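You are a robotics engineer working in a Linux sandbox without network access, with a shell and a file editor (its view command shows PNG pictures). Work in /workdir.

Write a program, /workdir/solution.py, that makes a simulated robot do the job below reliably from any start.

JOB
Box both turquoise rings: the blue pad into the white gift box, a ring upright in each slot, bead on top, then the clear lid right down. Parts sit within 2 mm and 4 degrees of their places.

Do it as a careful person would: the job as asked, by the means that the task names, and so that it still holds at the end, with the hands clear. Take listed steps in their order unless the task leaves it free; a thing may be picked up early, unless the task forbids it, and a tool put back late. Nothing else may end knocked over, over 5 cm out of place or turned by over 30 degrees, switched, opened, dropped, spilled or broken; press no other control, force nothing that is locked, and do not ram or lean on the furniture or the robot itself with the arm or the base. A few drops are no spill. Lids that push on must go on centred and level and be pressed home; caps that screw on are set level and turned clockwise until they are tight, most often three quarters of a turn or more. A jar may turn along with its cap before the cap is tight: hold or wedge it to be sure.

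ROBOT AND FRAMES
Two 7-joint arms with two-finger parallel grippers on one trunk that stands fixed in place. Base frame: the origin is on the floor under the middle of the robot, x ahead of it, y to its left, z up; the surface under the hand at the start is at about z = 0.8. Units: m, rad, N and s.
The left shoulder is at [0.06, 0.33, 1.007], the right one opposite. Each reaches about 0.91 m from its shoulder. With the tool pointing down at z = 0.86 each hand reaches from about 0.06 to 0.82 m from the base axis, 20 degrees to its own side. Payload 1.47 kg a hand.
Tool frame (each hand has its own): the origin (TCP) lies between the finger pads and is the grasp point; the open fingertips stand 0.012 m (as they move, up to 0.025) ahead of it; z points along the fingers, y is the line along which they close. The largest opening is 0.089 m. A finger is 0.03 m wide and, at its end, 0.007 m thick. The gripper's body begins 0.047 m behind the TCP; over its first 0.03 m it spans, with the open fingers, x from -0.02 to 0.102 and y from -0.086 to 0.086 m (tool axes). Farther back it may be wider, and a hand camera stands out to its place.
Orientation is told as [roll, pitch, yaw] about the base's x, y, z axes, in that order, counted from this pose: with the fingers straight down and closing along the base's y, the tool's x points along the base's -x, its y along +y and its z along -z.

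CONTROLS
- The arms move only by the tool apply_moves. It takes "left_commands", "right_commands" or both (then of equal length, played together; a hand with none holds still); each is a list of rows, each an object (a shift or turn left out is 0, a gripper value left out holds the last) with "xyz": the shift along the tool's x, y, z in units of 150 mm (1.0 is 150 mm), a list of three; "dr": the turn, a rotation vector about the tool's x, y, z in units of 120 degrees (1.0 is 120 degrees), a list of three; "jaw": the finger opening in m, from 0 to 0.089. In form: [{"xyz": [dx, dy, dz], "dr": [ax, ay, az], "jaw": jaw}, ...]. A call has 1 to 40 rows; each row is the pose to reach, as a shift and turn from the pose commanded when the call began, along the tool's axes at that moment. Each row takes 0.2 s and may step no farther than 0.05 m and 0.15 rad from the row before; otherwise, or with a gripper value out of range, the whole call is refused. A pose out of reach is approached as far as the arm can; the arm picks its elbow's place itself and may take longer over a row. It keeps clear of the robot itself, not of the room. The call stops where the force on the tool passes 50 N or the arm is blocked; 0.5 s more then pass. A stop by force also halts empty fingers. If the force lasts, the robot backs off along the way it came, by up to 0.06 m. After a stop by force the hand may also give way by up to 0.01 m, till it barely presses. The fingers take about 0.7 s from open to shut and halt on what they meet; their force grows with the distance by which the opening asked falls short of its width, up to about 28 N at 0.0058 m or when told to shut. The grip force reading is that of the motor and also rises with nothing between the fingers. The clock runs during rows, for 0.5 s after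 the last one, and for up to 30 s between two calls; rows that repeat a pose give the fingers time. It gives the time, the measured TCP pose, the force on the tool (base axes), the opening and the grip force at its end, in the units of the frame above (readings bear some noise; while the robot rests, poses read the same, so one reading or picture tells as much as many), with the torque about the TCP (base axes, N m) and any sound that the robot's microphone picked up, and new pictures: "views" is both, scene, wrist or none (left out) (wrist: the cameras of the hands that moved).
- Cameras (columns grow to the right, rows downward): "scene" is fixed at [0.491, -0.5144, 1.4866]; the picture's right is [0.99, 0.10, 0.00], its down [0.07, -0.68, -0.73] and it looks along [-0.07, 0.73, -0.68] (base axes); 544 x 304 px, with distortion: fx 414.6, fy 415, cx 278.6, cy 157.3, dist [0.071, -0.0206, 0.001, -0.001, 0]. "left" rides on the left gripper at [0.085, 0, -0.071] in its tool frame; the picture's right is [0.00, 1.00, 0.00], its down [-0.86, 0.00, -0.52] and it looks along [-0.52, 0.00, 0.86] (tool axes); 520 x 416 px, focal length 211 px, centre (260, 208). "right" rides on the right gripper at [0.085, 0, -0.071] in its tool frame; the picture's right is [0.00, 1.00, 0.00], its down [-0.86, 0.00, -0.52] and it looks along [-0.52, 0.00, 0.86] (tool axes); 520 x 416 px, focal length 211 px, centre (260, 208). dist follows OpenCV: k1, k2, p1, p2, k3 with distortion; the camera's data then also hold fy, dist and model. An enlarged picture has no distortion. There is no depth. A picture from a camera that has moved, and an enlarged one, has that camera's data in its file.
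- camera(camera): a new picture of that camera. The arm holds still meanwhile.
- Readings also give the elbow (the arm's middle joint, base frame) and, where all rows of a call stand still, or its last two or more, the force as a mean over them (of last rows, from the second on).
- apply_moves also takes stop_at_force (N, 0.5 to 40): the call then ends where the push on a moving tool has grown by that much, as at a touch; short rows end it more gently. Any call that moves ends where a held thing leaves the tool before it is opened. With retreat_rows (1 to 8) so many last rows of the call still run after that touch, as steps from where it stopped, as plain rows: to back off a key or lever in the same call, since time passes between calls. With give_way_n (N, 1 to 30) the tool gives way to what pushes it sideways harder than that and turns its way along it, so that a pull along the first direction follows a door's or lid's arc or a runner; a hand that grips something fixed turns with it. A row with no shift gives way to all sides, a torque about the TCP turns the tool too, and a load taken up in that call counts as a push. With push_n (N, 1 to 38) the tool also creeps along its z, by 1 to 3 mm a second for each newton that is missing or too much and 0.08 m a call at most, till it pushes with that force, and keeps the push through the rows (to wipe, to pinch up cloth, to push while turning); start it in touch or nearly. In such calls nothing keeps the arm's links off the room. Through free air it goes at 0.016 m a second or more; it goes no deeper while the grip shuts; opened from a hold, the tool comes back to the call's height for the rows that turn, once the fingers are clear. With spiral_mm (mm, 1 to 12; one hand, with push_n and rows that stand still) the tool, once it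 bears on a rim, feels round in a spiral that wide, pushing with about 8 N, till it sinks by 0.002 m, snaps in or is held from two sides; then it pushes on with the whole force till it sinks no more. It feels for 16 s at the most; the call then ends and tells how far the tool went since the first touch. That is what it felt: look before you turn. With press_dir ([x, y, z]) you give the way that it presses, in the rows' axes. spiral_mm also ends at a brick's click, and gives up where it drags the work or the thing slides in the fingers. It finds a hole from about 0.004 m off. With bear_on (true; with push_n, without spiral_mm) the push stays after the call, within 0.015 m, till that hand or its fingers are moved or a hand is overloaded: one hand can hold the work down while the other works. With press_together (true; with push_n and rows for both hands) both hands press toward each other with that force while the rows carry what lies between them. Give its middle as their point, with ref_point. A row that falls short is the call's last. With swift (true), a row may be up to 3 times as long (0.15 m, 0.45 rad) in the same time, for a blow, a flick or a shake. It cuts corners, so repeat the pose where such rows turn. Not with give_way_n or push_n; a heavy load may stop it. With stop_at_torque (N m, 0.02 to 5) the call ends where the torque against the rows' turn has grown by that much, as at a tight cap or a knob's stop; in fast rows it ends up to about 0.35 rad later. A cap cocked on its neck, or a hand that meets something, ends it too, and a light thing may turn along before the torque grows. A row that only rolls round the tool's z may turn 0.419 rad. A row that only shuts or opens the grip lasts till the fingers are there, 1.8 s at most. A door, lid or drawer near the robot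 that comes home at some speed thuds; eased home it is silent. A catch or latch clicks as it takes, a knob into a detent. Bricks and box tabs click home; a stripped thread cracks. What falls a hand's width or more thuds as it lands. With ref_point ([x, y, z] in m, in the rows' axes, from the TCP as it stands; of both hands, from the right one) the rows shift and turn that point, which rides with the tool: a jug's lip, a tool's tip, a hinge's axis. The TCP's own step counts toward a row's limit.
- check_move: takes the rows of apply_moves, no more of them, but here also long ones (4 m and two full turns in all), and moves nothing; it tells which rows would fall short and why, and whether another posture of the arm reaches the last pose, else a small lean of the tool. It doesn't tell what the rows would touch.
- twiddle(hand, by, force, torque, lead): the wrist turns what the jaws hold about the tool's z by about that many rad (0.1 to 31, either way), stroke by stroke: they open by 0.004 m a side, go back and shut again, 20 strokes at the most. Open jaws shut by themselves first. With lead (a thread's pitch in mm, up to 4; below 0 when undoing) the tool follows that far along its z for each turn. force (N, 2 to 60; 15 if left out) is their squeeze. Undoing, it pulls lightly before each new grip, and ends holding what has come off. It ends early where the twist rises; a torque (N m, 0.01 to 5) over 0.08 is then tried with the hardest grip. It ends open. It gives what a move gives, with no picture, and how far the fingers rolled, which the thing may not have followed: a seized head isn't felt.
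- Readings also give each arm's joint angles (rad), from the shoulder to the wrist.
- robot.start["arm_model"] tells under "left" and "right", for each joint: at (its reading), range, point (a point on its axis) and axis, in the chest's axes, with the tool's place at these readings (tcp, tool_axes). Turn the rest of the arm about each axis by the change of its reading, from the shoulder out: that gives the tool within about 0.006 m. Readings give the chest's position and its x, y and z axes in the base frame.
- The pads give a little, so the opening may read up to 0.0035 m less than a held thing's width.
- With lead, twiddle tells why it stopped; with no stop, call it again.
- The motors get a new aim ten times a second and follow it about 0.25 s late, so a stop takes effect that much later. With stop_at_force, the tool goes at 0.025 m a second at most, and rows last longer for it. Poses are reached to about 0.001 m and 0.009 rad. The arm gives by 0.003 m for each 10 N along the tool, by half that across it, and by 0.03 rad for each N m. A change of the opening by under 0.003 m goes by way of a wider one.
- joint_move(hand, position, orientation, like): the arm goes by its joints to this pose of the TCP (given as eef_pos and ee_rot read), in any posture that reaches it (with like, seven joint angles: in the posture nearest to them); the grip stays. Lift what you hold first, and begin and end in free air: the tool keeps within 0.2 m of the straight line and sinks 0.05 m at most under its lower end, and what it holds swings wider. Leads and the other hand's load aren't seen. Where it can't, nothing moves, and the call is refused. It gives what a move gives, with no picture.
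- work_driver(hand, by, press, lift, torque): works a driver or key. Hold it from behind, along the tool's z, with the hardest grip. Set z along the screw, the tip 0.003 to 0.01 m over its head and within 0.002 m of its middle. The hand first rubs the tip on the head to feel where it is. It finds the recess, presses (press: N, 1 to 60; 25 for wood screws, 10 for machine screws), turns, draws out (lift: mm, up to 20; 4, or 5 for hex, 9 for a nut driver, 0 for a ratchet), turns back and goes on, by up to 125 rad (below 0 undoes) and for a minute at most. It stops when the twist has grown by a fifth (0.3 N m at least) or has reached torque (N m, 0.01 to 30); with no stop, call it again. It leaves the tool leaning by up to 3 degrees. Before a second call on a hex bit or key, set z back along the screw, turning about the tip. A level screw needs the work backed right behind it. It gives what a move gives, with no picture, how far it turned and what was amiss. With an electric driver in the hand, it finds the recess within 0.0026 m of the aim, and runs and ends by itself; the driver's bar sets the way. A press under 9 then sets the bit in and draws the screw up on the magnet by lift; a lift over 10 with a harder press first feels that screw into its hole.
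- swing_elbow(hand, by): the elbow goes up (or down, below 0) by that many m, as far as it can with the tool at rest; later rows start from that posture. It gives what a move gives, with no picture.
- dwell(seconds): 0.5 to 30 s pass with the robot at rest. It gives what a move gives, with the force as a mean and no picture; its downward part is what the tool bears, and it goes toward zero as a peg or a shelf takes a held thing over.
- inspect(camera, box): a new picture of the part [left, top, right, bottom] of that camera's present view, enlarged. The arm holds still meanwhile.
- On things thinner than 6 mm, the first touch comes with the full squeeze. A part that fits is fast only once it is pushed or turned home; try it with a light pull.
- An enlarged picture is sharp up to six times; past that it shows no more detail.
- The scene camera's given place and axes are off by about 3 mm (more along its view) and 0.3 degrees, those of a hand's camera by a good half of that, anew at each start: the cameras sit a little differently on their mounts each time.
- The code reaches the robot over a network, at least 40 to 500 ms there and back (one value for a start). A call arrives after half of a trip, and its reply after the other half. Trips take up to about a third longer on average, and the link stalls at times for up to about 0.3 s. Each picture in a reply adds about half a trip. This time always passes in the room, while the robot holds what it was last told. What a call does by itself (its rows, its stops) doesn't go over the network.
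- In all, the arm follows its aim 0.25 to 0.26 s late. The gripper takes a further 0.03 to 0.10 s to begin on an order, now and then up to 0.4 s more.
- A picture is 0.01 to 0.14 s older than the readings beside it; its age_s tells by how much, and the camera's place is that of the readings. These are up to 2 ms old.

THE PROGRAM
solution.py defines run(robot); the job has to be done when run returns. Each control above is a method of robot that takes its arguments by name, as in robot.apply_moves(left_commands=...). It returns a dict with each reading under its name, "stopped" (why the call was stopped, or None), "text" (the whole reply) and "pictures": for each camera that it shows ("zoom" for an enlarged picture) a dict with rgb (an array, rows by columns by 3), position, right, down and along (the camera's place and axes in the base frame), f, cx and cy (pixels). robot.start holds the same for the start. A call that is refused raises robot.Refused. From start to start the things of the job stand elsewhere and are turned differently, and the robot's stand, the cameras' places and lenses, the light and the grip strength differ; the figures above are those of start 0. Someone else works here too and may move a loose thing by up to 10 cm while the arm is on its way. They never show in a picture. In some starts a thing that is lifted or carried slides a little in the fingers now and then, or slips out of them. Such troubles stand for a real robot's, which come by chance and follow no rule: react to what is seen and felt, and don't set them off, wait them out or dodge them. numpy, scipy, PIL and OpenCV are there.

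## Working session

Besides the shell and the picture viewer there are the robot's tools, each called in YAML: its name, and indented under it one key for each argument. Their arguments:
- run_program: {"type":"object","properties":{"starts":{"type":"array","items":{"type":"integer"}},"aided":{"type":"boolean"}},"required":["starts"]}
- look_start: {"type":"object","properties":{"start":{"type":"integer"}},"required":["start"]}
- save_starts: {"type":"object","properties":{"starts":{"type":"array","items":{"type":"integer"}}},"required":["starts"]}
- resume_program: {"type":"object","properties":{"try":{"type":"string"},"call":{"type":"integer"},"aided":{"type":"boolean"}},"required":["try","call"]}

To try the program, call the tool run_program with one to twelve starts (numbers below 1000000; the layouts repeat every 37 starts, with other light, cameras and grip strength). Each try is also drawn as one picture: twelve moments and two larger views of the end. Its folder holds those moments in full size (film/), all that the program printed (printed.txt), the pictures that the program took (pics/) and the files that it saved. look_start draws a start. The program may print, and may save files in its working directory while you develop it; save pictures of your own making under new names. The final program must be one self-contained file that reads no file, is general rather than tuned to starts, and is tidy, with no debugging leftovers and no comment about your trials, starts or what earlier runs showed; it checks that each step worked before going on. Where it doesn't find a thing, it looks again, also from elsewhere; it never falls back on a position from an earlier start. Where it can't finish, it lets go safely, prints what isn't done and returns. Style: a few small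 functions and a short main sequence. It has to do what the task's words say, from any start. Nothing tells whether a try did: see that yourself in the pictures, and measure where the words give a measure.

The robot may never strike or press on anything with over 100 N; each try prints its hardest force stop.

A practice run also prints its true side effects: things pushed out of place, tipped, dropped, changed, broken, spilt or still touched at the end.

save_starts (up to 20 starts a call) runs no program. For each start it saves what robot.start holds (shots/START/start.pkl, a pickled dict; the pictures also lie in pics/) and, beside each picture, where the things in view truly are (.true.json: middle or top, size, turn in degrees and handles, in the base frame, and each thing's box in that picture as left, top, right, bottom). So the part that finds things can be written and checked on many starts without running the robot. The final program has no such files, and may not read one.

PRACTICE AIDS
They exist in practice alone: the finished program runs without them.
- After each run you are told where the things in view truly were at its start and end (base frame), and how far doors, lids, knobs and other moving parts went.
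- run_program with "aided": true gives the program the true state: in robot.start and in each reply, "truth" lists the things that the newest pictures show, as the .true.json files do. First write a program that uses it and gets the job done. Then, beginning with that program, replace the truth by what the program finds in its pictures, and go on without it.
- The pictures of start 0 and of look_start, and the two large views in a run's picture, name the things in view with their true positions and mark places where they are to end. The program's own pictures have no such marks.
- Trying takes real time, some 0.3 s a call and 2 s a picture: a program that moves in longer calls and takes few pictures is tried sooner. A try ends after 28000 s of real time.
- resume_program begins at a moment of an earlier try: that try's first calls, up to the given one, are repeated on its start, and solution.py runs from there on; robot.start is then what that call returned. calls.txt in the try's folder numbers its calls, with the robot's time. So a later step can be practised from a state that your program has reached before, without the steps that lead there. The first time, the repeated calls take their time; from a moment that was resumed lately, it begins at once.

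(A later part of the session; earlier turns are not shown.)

```bash
cd /workdir && cat src/c_arm.py src/d_bench.py
```

```text
# ---------------------------------------------------------------- the arms

DOWN = np.diag([-1.0, 1.0, -1.0, 1.0])    # the tool with its fingers straight down
WIDE = 88.0                               # finger opening that clears the camera's view
CLEAR = TABLE + 46                        # nothing on the bench stands as high as this
STRETCH = 625.0                           # the farthest that a wrist gets from its shoulder
BODY = np.vstack([corners(solid) for solid in (
    cuboid(20, 75, (-47, -80)), cuboid(40, 65, (-80, -260)),
    cuboid((-52, -20), 18, (-78, -122)), cuboid((68, 100), 16, (-62, -100)))])


def lowest(pose, points):
    """The height of the lowest of these points, in a pose or a stack of them."""
    return (pose[..., 2, :3] @ points.T).min(-1) + pose[..., 2, 3]


def finger_corners(opening):
    return np.vstack([corners(solid) for solid in finger_solids(opening)])


# A part in the fingers: its pose in the tool frame, its width, and the pose it was taken from.
Load = namedtuple("Load", "part held width origin")


class Arm:
    """One arm with its gripper and camera."""

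    def __init__(self, robot, side):
        self.robot, self.side, self.sign = robot, side, 1 if side == "left" else -1
        self.shoulder = 1000 * np.array(robot.start["chest position"]) + [60, 330 * self.sign, 0]
        self.rest = shift(360, 300 * self.sign, TABLE + 250) @ turn(z=20 * self.sign) @ DOWN
        self.read(robot.start)
        self.aim, self.lens = self.pose, robot.start["pictures"][side]
        camera = shift(*1000 * np.array(self.lens["position"]))
        axes = np.array([self.lens[axis] for axis in ("right", "down", "along")]).T
        camera[:3, :3] = Rotation.from_matrix(axes).as_matrix()
        self.mount, self.calibrated = inv(self.pose) @ camera, False
        self.load = None

    def read(self, reply):
        pose = shift(*1000 * np.array(reply[self.side + "_eef_pos"]))
        pose[:3, :3] = Rotation.from_euler("xyz", reply[self.side + "_ee_rot"]).as_matrix()
        self.pose, self.opening = pose @ DOWN, 1000 * reply[self.side + "_opening"]

    def bearing(self, place):
        return np.degrees(np.arctan2(*(place - self.shoulder).T[1::-1]))

    def twist(self, pose):
        """How far the wrist is turned from the arm's direction, in a pose or a stack of them."""
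        yaw = np.arctan2(-pose[..., 1, 0] - pose[..., 0, 1], pose[..., 1, 1] - pose[..., 0, 0])
        return (self.sign * (np.degrees(yaw) - self.bearing(pose[..., :3, 3])) + 40) % 360 - 40

    def stretch(self, pose):
        """The distance from the shoulder to the wrist, in a pose or a stack of them."""
        axis = pose[..., :3, 2]
        flange = pose[..., :3, 3] - 247 * axis - self.shoulder
        across = flange - (flange * axis).sum(-1, keepdims=True) * axis
        return norm(flange - 76 * unit(across), axis=-1)

    def facing(self, place, twist):
        """A pose at a place with this twist, leaning outward as far as the reach demands."""
        ahead = shift(*place) @ turn(z=self.bearing(np.array(place)))
        poses = [ahead @ turn(y=-lean) @ turn(z=self.sign * twist) @ DOWN for lean in range(0, 36, 5)]
        return next((pose for pose in poses if self.stretch(pose) < STRETCH - 10), poses[-1])

    def path(self, start, goal, step, swing=7.5):
        """Poses along a straight line, turning the way that the wrist's range allows."""
        ends = []
        for pose in (start, goal):
            yaw = self.bearing(pose[:3, 3]) + self.sign * self.twist(pose)
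            ends.append(np.r_[pose[:3, 3], yaw, turn_of(turn(z=-yaw) @ pose @ DOWN)])
        way = ends[1] - ends[0]
        count = max(norm(way[:3]) / step, (abs(way[3]) + norm(way[4:])) / swing)
        return [shift(*at[:3]) @ turn(z=at[3]) @ turn(*at[4:]) @ DOWN
                for at in np.linspace(*ends, int(count) + 2)[1:]]

    def commands(self, poses, **more):
        steps = [inv(self.aim) @ pose for pose in poses]
        return {self.side + "_commands": [
            dict(xyz=(step[:3, 3] / 150).tolist(), dr=(turn_of(step) / 120).tolist(), **more)
            for step in steps]}

    def reaches(self, poses):
        """Whether the robot expects to get through these poses in their order."""
        rows = [row for start, goal in zip([self.aim] + poses, poses)
                for row in self.path(start, goal, 300, 60)]
        return "fall short" not in self.robot.check_move(**self.commands(rows))["text"]

    def play(self, poses, jaw=None, **options):
        """Run through poses in one call; tells if it was "stopped" or fell "short", or None."""
        more = {} if jaw is None else {"jaw": float(np.clip(jaw, 0, WIDE)) / 1000}
        reply = self.robot.apply_moves(**self.commands(poses, **more), **options)
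        self.read(reply)
        end = "stopped" if reply["stopped"] else "short" if "out of reach" in reply["text"] else None
        self.aim = self.pose if end else poses[-1]
        return end

    def follow(self, poses, jaw=None):
        """Run through poses in free air; tells whether the hand came to rest at the last."""
        poses = poses + poses[-1:] * 2
        for first in range(0, len(poses), 20):
            end = self.play(poses[first:first + 20], jaw)
            if end == "stopped":
                raise Trouble(f"the {self.side} hand met something or lost its load")
            if end:
                break
        miss = inv(poses[-1]) @ self.pose
        there = norm(miss[:3, 3]) < 2.5 and norm(turn_of(miss)) < 1.5
        share = 0.3 if there and not end else 1.0
        self.aim = poses[-1] @ shift(*share * miss[:3, 3]) @ turn(*share * turn_of(miss))
        return there

    def raise_elbow(self):
        """With the elbow on top, the joints stay far from their ends."""
        self.read(self.robot.swing_elbow(hand=self.side, by=0.3))

    def move(self, goal, jaw=None, step=35.0):
        for _ in range(3):
            if self.follow(self.path(self.aim, goal, step), jaw):
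                return
            self.raise_elbow()
        if gap(self.pose, goal)[0] > 6 or gap(self.pose, goal)[1] > 4:
            raise Trouble(f"the {self.side} hand did not get where it was sent")

    def above(self, pose):
        """The pose raised until the hand and its load clear everything on the bench."""
        points = [BODY, finger_corners(20)]
        if self.load:
            points.append(moved(self.load.held, self.load.part.shape.skin))
        return shift(z=max(0, CLEAR - lowest(pose, np.vstack(points)))) @ pose

    def travel(self, goal, jaw=None):
        """Rise, cross the bench and stop over a goal."""
        if self.above(self.aim)[2, 3] > self.aim[2, 3] + 2:
            self.move(self.above(self.aim), step=10)
        goal = self.above(goal)
        self.raise_elbow()
        there = self.follow([self.above(pose) for pose in self.path(self.aim, goal, 30)], jaw)
        self.raise_elbow()
        if not there:
            self.move(goal, jaw)

    def settle(self, goal, tolerance):
        """Get the measured pose onto the goal; the arm ignores small steps, so it hops."""
        for attempt in range(10):
            miss = norm((goal - self.pose)[:3, 3] * [1, 1, 0.4])
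            if miss < tolerance + 0.03 * attempt and gap(goal, self.pose)[1] < 0.7:
                return
            self.follow([shift(z=2.5) @ goal, goal])

    def feel(self, goal, force=3.0, step=1.0):
        """Go toward a goal until something pushes back; tells how far above it that was."""
        poses = self.path(self.aim, goal, max(step, gap(self.aim, goal)[0] / 37))
        ended = self.play(poses + [goal], stop_at_force=force)
        return self.pose[2, 3] - goal[2, 3] if ended else 0.0

    def grip(self, jaw):
        self.play([self.aim] * 3, jaw)

    def holds(self, width):
        return -3.8 < self.opening - width < 2

    def look(self, point=None, radius=None):
        """The camera's whole view, or an enlarged one of a ball round a point."""
        camera = self.pose @ self.mount
        if point is None:
            picture = self.robot.camera(camera=self.side)["pictures"][self.side]
            return View(picture, camera, self.pose, self.opening)
        whole, size = View(self.lens, camera, self.pose, 0), np.array(self.lens["rgb"].shape[1::-1])
        half = size * np.clip(1.1 * radius * whole.scale(point) / size[1], 1 / 12, 0.5)
        corner = np.clip(whole.project(point) - half, 0, size - 2 * half)
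        box = np.r_[corner.astype(int), corner.astype(int) + (2 * half).astype(int)].tolist()
        picture = self.robot.inspect(camera=self.side, box=box)["pictures"]["zoom"]
        return View(picture, camera, self.pose, self.opening)

    def calibrate(self):
        """Find where the camera really sits, from the outline of the hand's own fingers."""
        views = []
        for jaw in (20, 75):
            self.grip(jaw)
            view = self.look(moved(self.pose, [0, 0, 8]), 21 + 0.44 * jaw)
            view.covers = []
            views.append(view)
        pose, quality = refine(Fingers(), self.pose, views, (4, 4, 4, 0.15, 0.15, 0.15),
                               reaches=(7, 5, 3, 1.5, 0.7, 0.5))
        if quality > 0.8:
            self.mount, self.calibrated = inv(pose) @ self.pose @ self.mount, True


# ---------------------------------------------------------------- where things are

VANTAGES = [(510, 110, 25), (620, 110, 20), (560, 20, 120), (620, 100, 200)]    # x, |y|, twist
GOOD = 0.6    # the least quality of a fit that is believed


class Part:
    def __init__(self, name, shape):
        self.name, self.shape = name, shape
        self.pose = None       # None while it is lost
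        self.sure = False      # measured from close by, and not disturbed since
        self.placed = False    # last seen in the place that the job has for it

    @property
    def middle(self):
        return moved(self.pose, self.shape.middle)

    def near(self, other, distance):
        known = self.pose is not None and other.pose is not None
        return known and norm((self.middle - other.middle)[:2]) < distance


class Bench:
    """The two arms and what is known of the parts."""

    def __init__(self, robot):
        self.arms = [Arm(robot, side) for side in ("right", "left")]
        self.pad, self.holder = Part("pad", PAD), Part("ring holder", HOLDER)
        self.box, self.lid = Part("box", BOX), Part("lid", LID)
        self.rings = [Part("first ring", RING), Part("second ring", RING)]
        self.parts = [self.pad, self.holder, self.box, self.lid] + self.rings

    def others(self, part):
        return [other for other in self.parts if other is not part and other.pose is not None]

    def covers(self, part):
        return [(other.pose, other.shape.solids) for other in self.others(part)
                if not other.shape.clear]

    def centre(self):
        return np.mean([part.middle for part in self.others(None)] + [(560, 0, TABLE)], axis=0)

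    def beads(self, but=None):
        return [moved(ring.pose, RING.bead) for ring in self.others(but) if ring.shape is RING]

    def use(self, arm):
        """Make room for an arm and see that its camera is calibrated."""
        other = self.arms[arm is self.arms[0]]
        if gap(other.pose, other.rest)[0] > 10:
            other.travel(other.rest, WIDE)
        for x, y, twist in VANTAGES:
            if not arm.calibrated:
                arm.travel(arm.facing((x, arm.sign * y, TABLE + 220), twist))
                arm.calibrate()
        return arm

    def close_views(self, part, radius):
        """Views of a part from one side after another, the least hidden first."""
        point = part.middle
        arm = self.use(min(self.arms, key=lambda arm: norm(point - arm.shoulder)
                           + 0.3 * min(norm(point - arm.pose[:3, 3]), 200)))
        solids = [(other.pose, other.shape.solids) for other in self.others(part)]
        skin = moved(part.pose, part.shape.skin)

        def drawback(pose):
            eye = (pose @ arm.mount)[:3, 3]
            unseen = np.any([hidden(moved(inv(at), skin), moved(inv(at), eye), solid)
                             for at, solid in solids] + [skin[:, 2] < 0], axis=0).mean()
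            near = sum(gap(pose, done)[1] < 60 for done in used)
            return unseen + near + abs(arm.twist(pose) - arm.twist(arm.pose)) / 1000

        height = max(CLEAR, point[2] + 25) + 30
        poses, used = [arm.facing((*point[:2], height), twist) for twist in range(20, 291, 45)], []
        while len(used) < 5:
            used.append(poses.pop(int(np.argmin([drawback(pose) for pose in poses]))))
            arm.travel(used[-1], WIDE)
            yield arm.look(point, radius)

    def examine(self, part):
        """Measure a part, and the one that it may sit in, from close by."""
        host = self.pad if part.shape is RING else self.box
        hosted = part is not host and part.near(host, 25)
        views, fit = [], Fit(None, 0.0)
        for view in self.close_views(part, max(part.shape.radius + 8, 38 if hosted else 28)):
            views.append(view)
            if len(views) < 2:
                continue
            if hosted and len(views) == 2:
                self.refit(host, views)
            covers = self.covers(part)
            if part.shape is RING:
                fit = best([fit] + [fit_ring([other, view], part.middle, self.beads(part), covers)
                                    for other in views[:-1]])
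            else:
                fit = best([fit, fit_block(part.shape, part.pose, views[-2:], covers, True)])
            if fit.quality > 0.75 or len(views) > 2 and not 0.35 < fit.quality < GOOD:
                break
        part.sure = fit.quality > GOOD
        part.pose = fit.pose if part.sure else None

    def refit(self, part, views):
        """Correct a block's pose by these views; tells if it was still about there."""
        fit = fit_block(part.shape, part.pose, views, self.covers(part))
        if fit.quality > GOOD:
            part.pose = fit.pose
        return fit.quality > GOOD

    def seek_block(self, part, arm, view):
        """Look for a block in a wide view and check the likely places in enlarged ones."""
        covers, shape, fit = self.covers(part), part.shape, Fit(None, 0.0)
        guesses = search(shape, view, covers, self.centre())
        if shape is LID and not all(ring.placed for ring in self.rings):
            blocks = [other.middle[:2] for other in self.others(part) if other.shape is not RING]
            guesses = [guess for guess in guesses
                       if all(norm(guess[:2, 3] - block) > 30 for block in blocks)]
        for guess in guesses[:6]:
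            if fit.quality < 0.85:
                zoom = arm.look(moved(guess, shape.middle), shape.radius + 15)
                fit = best([fit, fit_block(shape, guess, [zoom], covers)])
        return fit.pose if fit.quality > GOOD + 0.1 else None

    def seek_rings(self, arm, view):
        """Look for beads in a wide view, and in enlarged parts of it if too few show there."""
        centre = self.centre()
        tiles = [np.array([x, y, TABLE]) for x in (440, 580, 720) for y in (-240, -80, 80, 240)]
        missing, spots = [ring for ring in self.rings if ring.pose is None], []
        for tile in [None] + sorted(tiles, key=lambda tile: norm(tile - centre)):
            if len(spots) < len(missing) and (tile is None or view.shows(tile[None])[0]):
                spots += self.new_beads(view if tile is None else arm.look(tile, 85), spots)
        for spot in sorted(spots, key=lambda spot: norm(spot - centre)):
            for ring in [ring for ring in missing if ring.pose is None][:1]:
                ring.pose = shift(*spot - RING.bead)
                self.examine(ring)

    def new_beads(self, view, spots):
        """Where a view shows bead-like patches near the other parts, apart from the known ones."""
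        found = [view.at_height(middle_of(hull), TABLE + 20) for hull in beads_in(view, TABLE + 20)]
        return [spot for spot in found if norm(spot - self.centre()) < SPREAD and 320 < spot[0] < 830
                and all(norm(np.cross(bead - view.eye, unit(spot - view.eye))) > 9
                        for bead in self.beads() + spots)]

    def survey(self, first=0):
        """Search for every lost part, from one vantage after another."""
        for (x, y, twist), arm in product(VANTAGES[first:] + VANTAGES[:first], self.arms):
            if all(part.pose is not None for part in self.parts):
                return
            self.use(arm).travel(arm.facing((x, arm.sign * y, TABLE + 220), twist), WIDE)
            view = arm.look()
            for part in self.parts:
                if part.pose is None and part.shape is not RING:
                    part.pose = self.seek_block(part, arm, view)
            self.seek_rings(arm, view)

    def find(self, part):
        """Make sure of a part's pose: look closely where it was seen, else search for it."""
        for vantage in (0, 0, 1, 2):
            if part.pose is None:
                self.survey(vantage)
            if part.pose is None:
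                break
            if not part.sure:
                self.examine(part)
            if part.sure:
                return
        raise Trouble(f"the {part.name} cannot be found")
```

```bash
cd /workdir && cat src/e_plan.py src/f_steps.py
```

```text
# ---------------------------------------------------------------- grasps and routes

Grasp = namedtuple("Grasp", "hold width cost")    # hold: the tool's pose in the part's frame
Route = namedtuple("Route", "cost arm grasp opening seat")
# A place for a part, in its host's frame: the part goes in by depth and is let go at drop above.
Seat = namedtuple("Seat", "host pose depth drop cost", defaults=(0.0, 0.0, 0.0))


def grasps_at(frame, faces, width, leans, bites, cost=0.0):
    """Grasps of a frame's origin from above; a bite is (depth, offset sideways, cost)."""
    return [Grasp(frame @ turn(z=face) @ turn(y=lean) @ DOWN
                  @ shift(x=side * aside, z=depth - fingertip(width)), width, cost + extra)
            for face, lean, (depth, aside, extra) in product(faces, leans, bites)
            for side in ((1, -1) if aside else (0,))]


def clearance(tool, opening, points):
    """The distance from the fingers to the nearest of these points; below 0 inside."""
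    local = moved(inv(tool), points[norm(points - tool[:3, 3], axis=1) < 85])
    return min(np.maximum(low - local, local - high).max(1).min(initial=20)
               for low, high in finger_solids(opening))


def ring_grasps():
    """The bead by its sides, or by its ends where the band stays free; else the whole ring."""
    bead = shift(*RING.bead)
    grasps = grasps_at(bead, (0, 180), 11, range(-50, 51, 5),
                       [(5, 0, 0), (3.5, 0, 3), (5, 9, 3), (3.5, 9, 6)])
    ends = grasps_at(bead, (90, 270), 15, range(-110, 111, 5), [
        (4.5, 0, 0), (3.5, 0, 3), (4.5, 8, 1), (4, 11, 3), (3.4, 12, 5), (3, 12.5, 9)], 18)
    for skew in (-10, 0, 10):
        ends += grasps_at(bead @ turn(y=skew), (90, 270), 15, range(-40, 41, 10),
                          [(3, 0, 0), (2, 0, 15)], 30 + abs(skew))
    for skew in (-15, 15):
        grasps += grasps_at(bead @ turn(x=skew), (0, 180), 11, range(-30, 31, 5),
                            [(3, 0, 0), (2.2, 0, 6)], 35)
    band = np.vstack([RING.band(60)[0] * [1.06, 0, 1.06] + [0, y, 0] for y in (-1.5, 1.5)])
    grasps += [grasp for grasp in ends if clearance(grasp.hold, 15.4, band) > 0]
    leans = [side * lean for side in (1, -1) for lean in (81, 91, 130, 135, 140, 145, 180)]
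    grasps += grasps_at(np.eye(4), (90, 270), 19.6, leans,
                        [(5, 0, 0), (3, 0, 2), (3, 5, 3), (3, 10, 4)], 12)
    for slant, skew in product((81, -81), (-15, 0, 15)):
        grasps += grasps_at(shift(z=2.8) @ turn(x=slant) @ turn(z=skew), (0, 180), 25.5, [0],
                            [(3.4, 0, 0), (3.4, 10, 2)], 20 + abs(skew))
    return grasps


SQUARE = (0, 90, 180, 270)
GRASPS = {
    PAD: grasps_at(shift(z=PAD.height), SQUARE, 45, range(-24, 25, 4), [(8, 0, 0), (5.5, 0, 4)]),
    LID: grasps_at(shift(z=LID.height), SQUARE, 58, range(-24, 25, 4), [(15, 0, 0), (8, 0, 4)]),
    RING: ring_grasps(),
}
HOLDS = {shape: np.array([grasp.hold for grasp in grasps]) for shape, grasps in GRASPS.items()}


def strain(arm, pose, shape):
    """How awkward each grasp of a part in this pose is for an arm; endless where out of range."""
    tools = pose @ HOLDS[shape]
    twist, lean = arm.twist(tools), np.degrees(np.arccos(np.clip(-tools[:, 2, 2], -1, 1)))
    stretch = np.maximum(arm.stretch(tools), arm.stretch(shift(z=45) @ tools))
    cost = 0.2 * lean + 0.3 * np.maximum(0, stretch - STRETCH + 30) + 0.015 * abs(twist - 100)
    fine = (stretch < STRETCH) & (5 < twist) & (twist < 290) & (lowest(tools, BODY) > CLEAR - 10)
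    return np.where(fine, cost, np.inf)


def room(tool, width, points, spares):
    """The cost of the tightness round a grasp, and the finger opening that suits it."""
    shut, options = clearance(tool, width, points), [(np.inf, None)]
    if lowest(tool, finger_corners(width)) > TABLE + 0.1 and shut > 0.3:
        for spare in spares:
            free = clearance(tool, width + spare, points)
            least = min(shut, free if spare > 4 else free + 2)    # barely open, it may brush a part
            if least > 0.3:
                cost = 3 * max(0, 3 - free) + 2 * max(0, 8 - spare) + 30 * max(0, 0.8 - least)
                options.append((cost, width + spare))
    return min(options)


def obstacles(bench, part):
    return np.vstack([moved(other.pose, other.shape.skin) for other in bench.others(part)])


def place_of(seat):
    """Where a part is let go, in the base frame."""
    return shift(z=seat.drop) @ (levelled(seat.host.pose) if seat.host else np.eye(4)) @ seat.pose


def routes(bench, part, start, seats, spares=(12, 8, 5)):
    """The ways to take a part from a pose to one of these seats, cheapest first."""
    points, grasps, queue = obstacles(bench, part), GRASPS[part.shape], []
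    pick = cache(lambda k: room(start @ grasps[k].hold, grasps[k].width, points, spares))
    for a, arm in enumerate(bench.arms):
        first = strain(arm, start, part.shape)
        for s, seat in enumerate(seats):
            costs = first + strain(arm, place_of(seat), part.shape) + seat.cost
            queue += [(costs[k] + grasps[k].cost, False, a, s, k) for k in np.flatnonzero(costs < np.inf)]
    heapify(queue)
    while queue:
        cost, whole, a, s, k = heappop(queue)    # whole: the cost includes the fingers' room
        tight, opening = pick(k)
        if whole:
            yield Route(cost, bench.arms[a], grasps[k], opening, seats[s])
        elif opening:
            tight += room(place_of(seats[s]) @ grasps[k].hold, grasps[k].width, points, (8, 3.5))[0]
            if tight < np.inf:
                heappush(queue, (cost + tight, True, a, s, k))


def slots(bench, ring, host, offset, cost=0.0):
    """The seats in the slots of the pad or the holder that no other ring takes."""
    other = bench.rings[ring is bench.rings[0]]
    height = host.shape.height - SLOT_DEPTH + 9.9
    seats = [Seat(host, shift(y=y, z=height) @ turn(z=yaw), SLOT_DEPTH, drop, cost + 3 * drop)
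             for y, yaw, drop in product((offset, -offset), (0, 180), (0, 2.5, 5.5))]
    return [seat for seat in seats
            if other.pose is None or norm(other.middle - place_of(seat)[:3, 3]) > 14]


def seats_of(bench, part):
    """The places that the job has for a part; the pad is best turned so that rings go in easily."""
    box = bench.box
    if part.shape is RING:
        return slots(bench, part, bench.pad, PAD_SLOT)
    if part is bench.lid:
        return [Seat(box, shift(z=BOX_SHOULDER) @ turn(z=yaw), BOX_RIM - BOX_SHOULDER)
                for yaw in SQUARE]
    seats, extras = [], [grasp.cost for grasp in GRASPS[RING]]
    for yaw in SQUARE:
        ring = box.pose @ shift(z=22) @ turn(z=yaw)
        later = min(100, *((strain(arm, ring, RING) + extras).min() for arm in bench.arms))
        seats.append(Seat(box, shift(z=BOX_FLOOR) @ turn(z=yaw), BOX_RIM - BOX_FLOOR, 7, 2 * later))
    return seats


def free_seats(bench, part, goals=()):
    """Seats on bare table amid the parts, best those with an easy way on to a goal."""
    points = obstacles(bench, None)
    x, y, _ = np.median([other.middle for other in bench.others(part)], axis=0)
    spots = np.array(list(product(np.arange(-60, 91, 15) + min(x, 580), np.arange(-120, 121, 15) + y)))
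    rooms = np.array([norm(points[:, :2] - spot, axis=1).min() for spot in spots])
    fares = np.minimum(rooms, part.shape.radius + 35) - 0.1 * norm(spots - (540, 0), axis=1)
    spot, rests = shift(*spots[fares.argmax()], TABLE), [np.eye(4)]
    lying = part.shape is RING and tilt(part.pose) > 55
    if part.shape is RING:
        rests = [shift(z=3.5) @ turn(x=slant) for slant in (81, -81)] if lying else [shift(z=9.8)]
    seats = []
    for yaw, rest in product(range(0, 360, 30), rests):
        pose = spot @ turn(z=yaw) @ rest
        later = next((route.cost for route in routes(bench, part, pose, goals)), 200)
        seats.append(Seat(None, pose, cost=later))
        if lying:    # from the edge of its bead a ring lies down by itself
            edge = shift(z=5.2) @ pose @ turn(x=24 * np.sign(pose[2, 1]))
            seats.append(Seat(None, edge, drop=2, cost=later + 20))
    if part.shape is RING:    # as a last resort it is put down as it is, to fall as it may
        pose = shift(*-part.pose[:3, 3]) @ part.pose
        pose = shift(z=-lowest(pose, RING.skin)) @ pose
        seats += [Seat(None, spot @ turn(z=yaw) @ pose, drop=1, cost=300) for yaw in SQUARE]
    return seats


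def ways(bench, part, seats):
    """Routes to these seats, and after them to places where the part can be taken anew."""
    yield from routes(bench, part, part.pose, seats)
    holder = []
    if part.shape is RING and bench.holder.pose is not None:
        holder = [seat for seat in slots(bench, part, bench.holder, HOLDER_SLOT, 20)
                  if norm(part.middle - place_of(seat)[:3, 3]) > 14]
    yield from routes(bench, part, part.pose, holder)
    table = free_seats(bench, part, seats + holder)
    yield from routes(bench, part, part.pose, table)
    yield from routes(bench, part, part.pose, seats + holder + table, spares=(3.5,))


def choose(bench, part, seats):
    """The first route that the arm can follow."""
    refused = []
    for route in ways(bench, part, seats):
        ends = [pose @ route.grasp.hold for pose in (part.pose, place_of(route.seat))]
        if any(arm is route.arm and all(gap(a, b)[1] < 4 and gap(a, b)[0] < 30 for a, b in zip(ends, poses))
               for arm, poses in refused):
            continue
        if bench.use(route.arm).reaches([shift(z=z) @ end for end in ends for z in (45, 0, 45)]):
            return route
        refused.append((route.arm, ends))
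    raise Trouble(f"no way to take hold of the {part.name}")


# ---------------------------------------------------------------- taking and placing

# Where to aim, in the part's x and y, on one try after another when it meets the rim.
RING_TRIES = [(0, y) for y in (0, 1.2, -1.2, 0.5, -0.5, 2.3, -2.3, 1.5, -1.5)]
BLOCK_TRIES = [(0, 0)] * 3 + list(product((0.6, -0.6), repeat=2))


def check_place(bench, arm, part):
    """A last look from above the grasp: someone may have moved the part."""
    view, before = arm.look(part.middle, part.shape.radius + 8), part.pose
    if part.shape is RING:
        fit = refine(RING, part.pose, [view], (0.6, 0.6, 0.6, 0.3, 0.3, 0.3), bench.covers(part))
    else:
        fit = fit_block(part.shape, part.pose, [view], bench.covers(part))
    distance, angle = gap(before, fit.pose)
    if fit.quality < GOOD or distance > 5 or angle > 6:
        raise Trouble(f"the {part.name} is not where it was")
    part.pose = fit.pose


def centred(part, tool):
    """A part's pose in the tool frame after the fingers have shut; a standing ring tips."""
    held = inv(tool) @ part.pose
    if part.shape is RING and tilt(part.pose) < 20:
        bead, foot = moved(held, [RING.bead, (0, 0, -9.8)])
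        swing = np.degrees(np.cross(bead - foot, (0, -bead[1], 0))) / norm(bead - foot) ** 2
        return shift(*foot) @ turn(*swing) @ shift(*-foot) @ held
    return shift(y=-moved(held, part.shape.middle)[1]) @ held


def take(bench, part, route):
    arm, grasp = route.arm, route.grasp
    arm.travel(part.pose @ grasp.hold, WIDE)
    check_place(bench, arm, part)
    goal, part.sure, part.placed = part.pose @ grasp.hold, False, False
    arm.move(arm.above(goal), route.opening)
    if arm.feel(shift(z=4) @ goal, step=2.5) > 2 or arm.feel(goal, 2.5) > 2:
        raise Trouble(f"the fingers did not get round the {part.name}")
    arm.settle(goal, 0.4 if part.shape is RING else 0.8)
    arm.grip(grasp.width - 5)
    if not arm.holds(grasp.width):
        raise Trouble(f"the fingers did not close on the {part.name}")
    arm.load = Load(part, centred(part, arm.pose), grasp.width, part.pose)


def oddness(slide):
    """How unlikely a movement of the load between the fingers is, as a loss of quality."""
    return abs(slide[:3, 3]) @ (0.02, 0.05, 0.005) + abs(turn_of(slide)) @ (0.005, 0.015, 0.005)


def check_load(arm):
    """Measure how the part sits in the fingers now: it may have slid down or swung."""
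    part, held, width, _ = arm.load
    part.pose = arm.pose @ held
    view = arm.look(part.middle, part.shape.radius + 8)
    fit = refine(part.shape, part.pose, [view], (0.5,) * 6)
    if fit.quality < 0.8:
        spread = (1, 1, 1, *4 - 3 * abs(held[1, :3]))    # a swing is hard to see: expect little
        starts = [shift(z=-drop) @ arm.pose @ turn(x=x, z=z) @ held
                  for drop, x, z in product(range(0, 13, 2), (-6, 0, 6), (-6, 0, 6))]
        fits = [fit] + [refine(part.shape, start, [view], spread) for start in starts]
        fit = max(fits, key=lambda fit: fit.quality - oddness(inv(arm.pose) @ fit.pose @ inv(held)))
    if fit.quality < 0.4 or not arm.holds(width):
        raise Trouble(f"the {part.name} has slipped")
    part.pose, arm.load = fit.pose, arm.load._replace(held=inv(arm.pose) @ fit.pose)


def check_host(bench, arm, host):
    """Measure the part that takes the load; follow it, with what is in it, if it was moved."""
    before = host.pose
    if not bench.refit(host, [arm.look(host.middle, host.shape.radius + 8)]):
        riders = [(part, inv(before) @ part.pose) for part in bench.others(arm.load.part)
                  if part.near(host, 28)]
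        for part, _ in riders:
            part.pose, part.sure = None, False
        found = bench.seek_block(host, arm, arm.look())
        if found is None:
            raise Trouble(f"the {host.name} is not where it was")
        for part, offset in riders:
            part.pose = host.shape.turned_like(found, before) @ offset
    return gap(before, host.pose)[0] < 4 and gap(before, host.pose)[1] < 5


def insert(arm, seat, aside=(0, 0)):
    """Lower the load into its seat, or a little aside of it; tells whether it went in."""
    goal, way_in = place_of(seat) @ shift(*aside) @ inv(arm.load.held), seat.depth - seat.drop
    rim = shift(z=way_in + 2) @ goal
    arm.move(arm.above(goal))
    if arm.feel(rim, step=2.5) > 2:
        return False
    arm.settle(rim, 0.35)
    return any(arm.feel(shift(z=-2) @ goal, force) - 2 < max(2, 0.4 * way_in) for force in (3, 6))


def release(bench, arm):
    (part, held, width, _), arm.load = arm.load, None
    part.pose = arm.pose @ held
    for ring in bench.rings:
        ring.sure = ring.sure and not ring.near(part, 60)
    arm.grip(room(arm.pose, width, obstacles(bench, part), (8, 3.5))[1] or width + 3.5)
    arm.move(arm.above(arm.aim), step=6)


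def transfer(bench, part, seats):
    """Take a part to one of these seats, or a step toward that."""
    route = choose(bench, part, seats)
    arm, seat = route.arm, route.seat
    take(bench, part, route)
    for aside in RING_TRIES if part.shape is RING else BLOCK_TRIES:
        arm.travel(place_of(seat) @ inv(arm.load.held))
        check_load(arm)
        if (seat.host is None or check_host(bench, arm, seat.host)) and insert(arm, seat, aside):
            if seat.host is bench.box and part is bench.lid:
                arm.feel(shift(z=-5) @ arm.aim, 8)
            return release(bench, arm)
    raise Trouble(f"the {part.name} would not go into its place")


def recover(bench):
    """Put back what is still held, free the hands, and trust no pose any more."""
    for arm in bench.arms:
        if arm.load and arm.holds(arm.load.width):
            seat = Seat(None, arm.load.origin, SLOT_DEPTH)
            try:
                arm.travel(seat.pose @ inv(arm.load.held))
                insert(arm, seat)
            finally:
                release(bench, arm)
        elif arm.load:
            arm.load.part.pose, arm.load = None, None
        if arm.above(arm.aim)[2, 3] > arm.aim[2, 3] + 2:
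            arm.grip(arm.opening + 4)
            arm.move(arm.above(arm.aim), step=6)
    for part in bench.parts:
        part.sure = False
    bench.rings.reverse()    # one may be in the way of the other


# ---------------------------------------------------------------- the job

def seated(bench, part):
    """Whether a part was last seen in one of its seats; a ring is judged mainly by its bead."""
    point, angles = (RING.bead, (15, 10, 3.8)) if part.shape is RING else (np.zeros(3), 3.5)
    for seat in seats_of(bench, part):
        step = inv(levelled(seat.host.pose) @ seat.pose) @ part.pose
        if all(abs(moved(step, point) - point) < 1.5) and all(abs(turn_of(step)) < angles):
            return True
    return False


def check(bench, part):
    """Whether a part is in its place; it gets a close look unless that is beyond doubt."""
    if not (part.sure and part.placed):
        bench.find(part)
        if not part.near(bench.box, 25):
            bench.find(bench.box)
        part.placed = seated(bench, part)
    return part.placed


def advance(bench):
    """Do the next step of the job; tells whether all is done instead."""
    lid, contents = bench.lid, [bench.pad] + bench.rings
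    if lid.pose is None:
        bench.survey()
    if lid.near(bench.box, 50):
        if check(bench, lid) and all(part.placed for part in contents):
            return True
        if lid.near(bench.box, 50):
            transfer(bench, lid, free_seats(bench, lid))
            return False
    for part in contents + [lid]:
        if not check(bench, part):
            transfer(bench, part, seats_of(bench, part))
            return False
    return True


def finish(bench):
    """Leave the hands empty and clear of the bench."""
    recover(bench)
    for arm in bench.arms:
        arm.travel(arm.rest, WIDE)


def run(robot):
    bench, troubles, troubled = Bench(robot), Counter(), False
    for _ in range(24):
        try:
            if troubled:
                recover(bench)
            troubled = False
            if advance(bench):
                break
        except (Trouble, robot.Refused) as trouble:
            print("Trouble:", trouble)
            troubles[str(trouble)] += 1
            troubled = True
            if troubles[str(trouble)] > 3:
                break
    try:
        finish(bench)
    except (Trouble, robot.Refused) as trouble:
        print("The hands may not be clear:", trouble)
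    undone = [part.name for part in (bench.pad, *bench.rings, bench.lid) if not part.placed]
    print("Not in place: " + ", ".join(undone) if undone else "Both rings are boxed.")
```

```bash
cd /workdir && cat dev/dbg.py dev/trace.py dev/sab.py dev/sum.sh dev/ds.py dev/t5.py; ls runs/022_start15 | head -40
```

```text
# ---- development helpers
import pickle
np.set_printoptions(precision=2,suppress=True,linewidth=170)
def desc(T): return f'{T[:3,3]} yaw {heading(T):.1f} tilt {tilt(T):.1f}'
def rel(T): return f'{T[:3,3]} {turn_of(T)}'
def overlay(view,shape,pose,covers=(),im=None,col=(0,0,255)):
    if im is None: im=np.ascontiguousarray(np.clip(view.rgb,0,255).astype(np.uint8)[:,:,::-1])
    for cue,loc,d in shape.outline(moved(inv(pose),view.eye),view):
        if not len(loc): continue
        P=moved(pose,loc); P=P[view.shows(P,view.covers+list(covers))]
        for p in view.project(P): cv2.circle(im,tuple(np.round(p*16).astype(int)),16,col,-1,cv2.LINE_AA,4)
    return im
_n=[0]
def show(tag,view,shape,pose,covers=()):
    _n[0]+=1; cv2.imwrite(f'ov{_n[0]:03d}_{tag}.jpg',overlay(view,shape,pose,covers))
def truth_of(r,name):
    return [shift(t['centre'][0]*1000,t['centre'][1]*1000,800)@turn(z=t['yaw']) for t in r['truth'] if t['name']==name]


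# ---- development tracing
import time as _time
_T=[0.0]
import builtins as _b
def _log(*a):
    with open('trace.txt','a') as f: _b.print(f'[{_T[0]:.0f}]',*a,file=f)
def print(*a): _b.print(f'[{_T[0]:.0f}]',*a); _log(*a)
def _wrap(owner,name,after):
    f=owner[name] if isinstance(owner,dict) else getattr(owner,name)
    def g(*a,**k):
        t=_time.process_time(); r=f(*a,**k); after(r,_time.process_time()-t,*a,**k); return r
    if isinstance(owner,dict): owner[name]=g
    else: setattr(owner,name,g)
G=globals(); NAMES={PAD:'pad',BOX:'box',LID:'lid',HOLDER:'holder',RING:'ring'}
def _ang(arm,q): return "(tw%d ln%d st%d)"%(arm.twist(q),180-tilt(q),arm.stretch(q))
_last=[None]; _LOG=[]
_truth={}
def _read(r,dt,arm,reply):
    _T[0]=reply.get('t',_T[0]); arm.force=np.array(reply[arm.side+'_force']); arm.joints=np.array(reply[arm.side+'_joint angles']); arm.reply=reply
_wrap(Arm,'read',_read)
_wrap(View,'__init__',lambda r,dt,v,pic,*a:setattr(v,'raw',pic['rgb']))
_wrap(Arm,'look',lambda r,dt,*a,**k:_last.__setitem__(0,r))
_wrap(Arm,'calibrate',lambda r,dt,arm:_log('cal',arm.side,arm.calibrated,arm.mount[:3,3]))
def _play(r,dt,arm,poses,jaw=None,**o):
    if r=='short': _log('  STOP short',[l for l in arm.reply['text'].split('\n') if 'out of reach' in l],arm.joints)
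    elif r and 'stop_at_force' not in o: _log('  STOP',arm.reply['stopped'][:90],arm.opening,desc(arm.pose@DOWN))
    if abs(arm.joints[0])>2.2: _log('  STOP? joints',arm.side,arm.joints)
_wrap(Arm,'play',_play)
_wrap(Arm,'feel',lambda r,dt,arm,goal,*a,**k:_log('   feel',(arm.pose-goal)[:3,3],'F',arm.force,'stop' if arm.aim is arm.pose else ''))
_wrap(Arm,'settle',lambda r,dt,arm,goal,*a,**k:_log('   settle',(arm.pose-goal)[:3,3],round(gap(arm.pose,goal)[1],2)))
_wrap(Arm,'reaches',lambda r,dt,arm,p:r or _log('  unreachable',arm.side,[_ang(arm,q) for q in p[1::3]]))
def _fb(r,dt,shape,guess,views,covers,*a):
    _log('  fit',NAMES[shape],desc(r.pose),'q',round(r.quality,2),len(views),f'{dt:.1f}s'); show(NAMES[shape],views[-1],shape,r.pose,covers)
_wrap(G,'fit_block',_fb)
def _fr(r,dt,views,near,taken,covers):
    _log('  fit ring',r.pose is not None and desc(r.pose),r.pose is not None and moved(r.pose,RING.bead),'q',round(r.quality,2),f'{dt:.1f}s')
    for v in views: show('ring',v,RING,r.pose if r.pose is not None else shift(*near),covers)
_wrap(G,'fit_ring',_fr)
def _ch(r,dt,bench,part,seats):
    ends=[p@r.grasp.hold for p in(part.pose,place_of(r.seat))]
    _log('ROUTE',part.name,r.arm.side,'to',r.seat.host and r.seat.host.name,'cost',round(r.cost,1),'w',r.grasp.width,'gc',r.grasp.cost,'open',r.opening,[_ang(r.arm,q) for q in ends],f'{dt:.1f}s')
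_wrap(G,'choose',_ch)
def _cp(r,dt,bench,arm,part):
    if part.shape is RING: show('hover',_last[0],RING,part.pose)
_wrap(G,'check_place',_cp)
_wrap(G,'take',lambda r,dt,bench,part,route:_log(' took',part.name,route.arm.opening))
_cl=check_load
def check_load(arm):
    part,held=arm.load[:2]
    try: _cl(arm)
    finally:
        q=refine(part.shape,part.pose,[_last[0]],(.01,)*6).quality
        if q<.8 or gap(held,arm.load[1])[0]>1.5: v=_last[0]; pickle.dump((NAMES[part.shape],dict(rgb=v.raw,f=v.focal,cx=v.centre[0]+.5,cy=v.centre[1]+.5),v.camera,v.tool,v.opening,held),open(f'held{_T[0]:.0f}.pkl','wb'))
        _log('  in hand',rel(inv(held)@arm.load[1]),'q',round(q,2),'open',arm.opening); show('held',_last[0],part.shape,part.pose)
def _se(r,dt,bench,part):
    p=RING.bead if part.shape is RING else np.zeros(3)
    st=min([inv(levelled(s.host.pose)@s.pose)@part.pose for s in seats_of(bench,part)],key=lambda s:norm(s[:3,3])+norm(turn_of(s)))
    if norm(st[:3,3])<25: _log('SEATED' if r else 'NOT SEATED',part.name,moved(st,p)-p,turn_of(st))
_wrap(G,'seated',_se)
_run=run
def run(robot):
    import traceback
    for side in('left','right'):
        if side not in robot.start.get('pictures',{}): robot.start.setdefault('pictures',{})[side]=robot.camera(camera=side)['pictures'][side]
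    try: _run(robot)
    except Exception: traceback.print_exc(file=__import__('sys').stdout)


# ---- practice: let parts fall on purpose, to exercise the recovery
_todo=dict(SAB); _rng=[None]; _cl2=check_load; _seat=[None]
_wrap(G,'choose',lambda r,dt,*a:_seat.__setitem__(0,r.seat))
def check_load(arm):
    part=arm.load.part; kind=NAMES[part.shape]
    if _rng[0] is None: _rng[0]=np.random.default_rng(int(abs(arm.robot.start['left_eef_pos'][0])*1e6)+SEED)
    if _todo.get(kind,0)>0 and _seat[0].host is not None and _seat[0].host.name in('box','pad'):
        _todo[kind]-=1; r=_rng[0]; d=r.uniform(*dict(ring=(3,40),pad=(3,50),lid=(3,60))[kind]); a=r.uniform(0,6.28)
        g=shift(d*np.cos(a),d*np.sin(a),0)@arm.aim
        if arm.stretch(g)>STRETCH-10: g=shift(-d*np.cos(a),-d*np.sin(a),0)@arm.aim
        arm.move(g@turn(z=r.uniform(-12,12)))
        p=arm.pose@arm.load.held; arm.play([arm.aim]*4,arm.opening+12); arm.play([arm.aim]*3,arm.load.width-12)
        t=arm.robot.camera(camera='scene').get('truth',[])
        _log('STOP sabotage',kind,round(d),p[:3,3],[(x['name'][:9],x['centre'],x.get('yaw'),x.get('tilt')) for x in t if x['name'] in('turquoise ring','slotted pad','clear lid','gift box') and norm(np.array(x['centre'][:2])*1000-p[:2,3])<110])
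        raise Trouble(f'sabotage {kind} {_todo[kind]}')
    _cl2(arm)
#!/bin/sh
# short story of runs
for d in "$@"; do echo "== $d"; grep -e Trouble -e STOP -e ROUTE -e 'NOT SEATED' -e boxed -e "Not in" -e ' stop$' -e unreach $d/trace.txt | sed -e "s/ F \[.*//; s/'//g; s/ [0-9.]*s$//" | cut -c1-140; done
# dataset of upright ring view pairs from old runs
exec(open('/workdir/dev/off.py').read())
import glob,re,json,os
def nums(s): return np.array(s.split(),float)
def load_view(f,mount,opening=88):
    j=json.load(open(f[:-3]+'json')); cam=P4(j['position'],Rotation.from_matrix(np.array([j['right'],j['down'],j['along']]).T).as_matrix())
    tool=cam@inv(NOM); cam=cam.copy(); cam[:3,3]=moved(tool,mount)
    j['rgb']=cv2.imread(f)[:,:,::-1]
    return (j,cam,tool,opening)
if __name__=='__main__':
  data=[]
  for d in sorted(glob.glob('runs/01[3-6]_*')):
    if not os.path.exists(d+'/trace.txt'): continue
    st=int(d.split('start')[1])%37
    tr=json.load(open(f'shots/{st}/pics/000_scene.true.json')); tr=tr if isinstance(tr,list) else tr['things']
    zt=[float(l.split()[1]) for l in open(d+'/calls.txt') if 'inspect' in l]; zs=sorted(glob.glob(d+'/pics/*zoom.png'))
    if len(zt)!=len(zs): print('skip',d,len(zt),len(zs)); continue
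    mounts=[];pad=None;holder=None
    for l in open(d+'/trace.txt'):
        T=float(l[1:l.index(']')]); B=re.findall(r'\[([^\]]*)\]',l)
        if ' cal ' in l: mounts.append(nums(B[1]))
        for nm in('pad','holder'):
            if f'fit {nm} ' in l:
                p=shift(*nums(B[1]))@turn(z=float(l.split('yaw')[1].split()[0]))
                if nm=='pad': pad=p
                else: holder=p
        if 'fit ring [' in l and 'tilt 0.' in l and float(l.split(' q ')[1].split()[0])>.75:
            pose=shift(*nums(B[1]))@turn(z=float(l.split('yaw')[1].split()[0]))
            k=max(i for i,t in enumerate(zt) if t<=T+1)
            covers=[(p,s.solids) for p,s in((pad,PAD),(holder,HOLDER)) if p is not None]
            bestv=None
            for m in mounts:
                raw=[load_view(zs[i],m) for i in(k-1,k)]
                f=refine(RING,pose,[View(*r) for r in raw],(1,1,1,.05,.05,3),covers)
                sc=f.quality-gap(f.pose,pose)[0]*.2
                if bestv is None or sc>bestv[0]: bestv=(sc,raw,f)
            if bestv[2].quality<.7: continue
            kind=None
            if pad is not None and norm(pad[:2,3]-pose[:2,3])<13: kind,yaw='pad',heading(pad)
            for t in tr:
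                if t['name']=='turquoise ring' and norm(np.array(t['centre'][:2])*1000-pose[:2,3])<2 and T<100: kind,yaw=('holder' if t['centre'][2]>.817 else 'table'),t['yaw']
            if kind: data.append(dict(run=d[5:],T=T,raw=bestv[1],pose=bestv[2].pose,covers=covers,kind=kind,yaw=yaw))
  print(len(data),Counter(x['kind'] for x in data)); pickle.dump(data,open('dev/rings.pkl','wb'))
import json,pickle,time,sys
exec(''.join(open(f'/workdir/src/{n}.py').read() for n in('a_geom','b_vision','c_arm','d_bench','e_plan','f_steps')))
np.set_printoptions(precision=1,suppress=True,linewidth=170)
Arm.reaches=lambda s,p:True
Bench.use=lambda s,a:a
class R: pass
def bench_of(s):
    r=R(); r.start=pickle.load(open(f'shots/{s}/start.pkl','rb')); b=Bench(r); th={}
    for c in ['scene','left','right']:
        for t in json.load(open(f'shots/{s}/pics/000_{c}.true.json'))['things']: th[(t['name'],tuple(t['centre']))]=t
    k=0
    for t in th.values():
        x,y,z=np.array(t['centre'])*1000
        p={'gift box':b.box,'slotted pad':b.pad,'clear lid':b.lid,'ring holder':b.holder}.get(t['name'])
        if p: p.pose=shift(x,y,800.3)@turn(z=t['yaw'])
        elif t['name']=='turquoise ring':
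            b.rings[k].pose=shift(x,y,z)@turn(z=t['yaw'])@turn(x=t.get('tilt',0))@shift(z=-3); k+=1
            if t.get('tilt',0)>70: b.rings[k-1].pose[2,3]=803.5
    return b
def sim(b):
    out=[]
    for part in [b.pad,*b.rings,b.lid]:
        for _ in range(4):
            if seated(b,part): break
            try: r=choose(b,part,seats_of(b,part))
            except Trouble as e: out.append('FAIL '+part.name); break
            e=[p@r.grasp.hold for p in(part.pose,place_of(r.seat))]
            out.append(f"{part.name[:3]}>{r.seat.host.name[:3] if r.seat.host else 'tab'}:{r.arm.side[0]}w{r.grasp.width:.0f}c{r.cost-r.seat.cost:.0f}l{180-tilt(e[0]):.0f}/{180-tilt(e[1]):.0f}")
            part.pose=shift(z=-r.seat.drop)@place_of(r.seat)
            if 100<tilt(part.pose)<110: part.pose=shift(z=-5.2)@part.pose@turn(x=-24*np.sign(part.pose[2,1]))
    return ' '.join(out)
if __name__=='__main__':
  for s in range(37):
    b=bench_of(s)
    if any(p.pose is None for p in b.parts): print(s,'missing'); continue
    t=time.time(); print(s,sim(b),f'{time.time()-t:.0f}s',flush=True)
calls.txt
film
film.png
ov001_pad.jpg
ov002_holder.jpg
ov003_box.jpg
ov004_lid.jpg
ov005_ring.jpg
ov006_ring.jpg
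ov007_ring.jpg
ov008_ring.jpg
ov009_pad.jpg
ov010_box.jpg
ov011_box.jpg
ov012_pad.jpg
ov013_pad.jpg
ov014_pad.jpg
ov015_pad.jpg
ov016_pad.jpg
ov017_pad.jpg
ov018_pad.jpg
ov019_box.jpg
ov020_pad.jpg
ov021_pad.jpg
ov022_box.jpg
ov023_pad.jpg
ov024_pad.jpg
ov025_box.jpg
ov026_pad.jpg
ov027_pad.jpg
ov028_box.jpg
ov029_pad.jpg
ov030_pad.jpg
pics
printed.txt
solution.py
trace.txt
```

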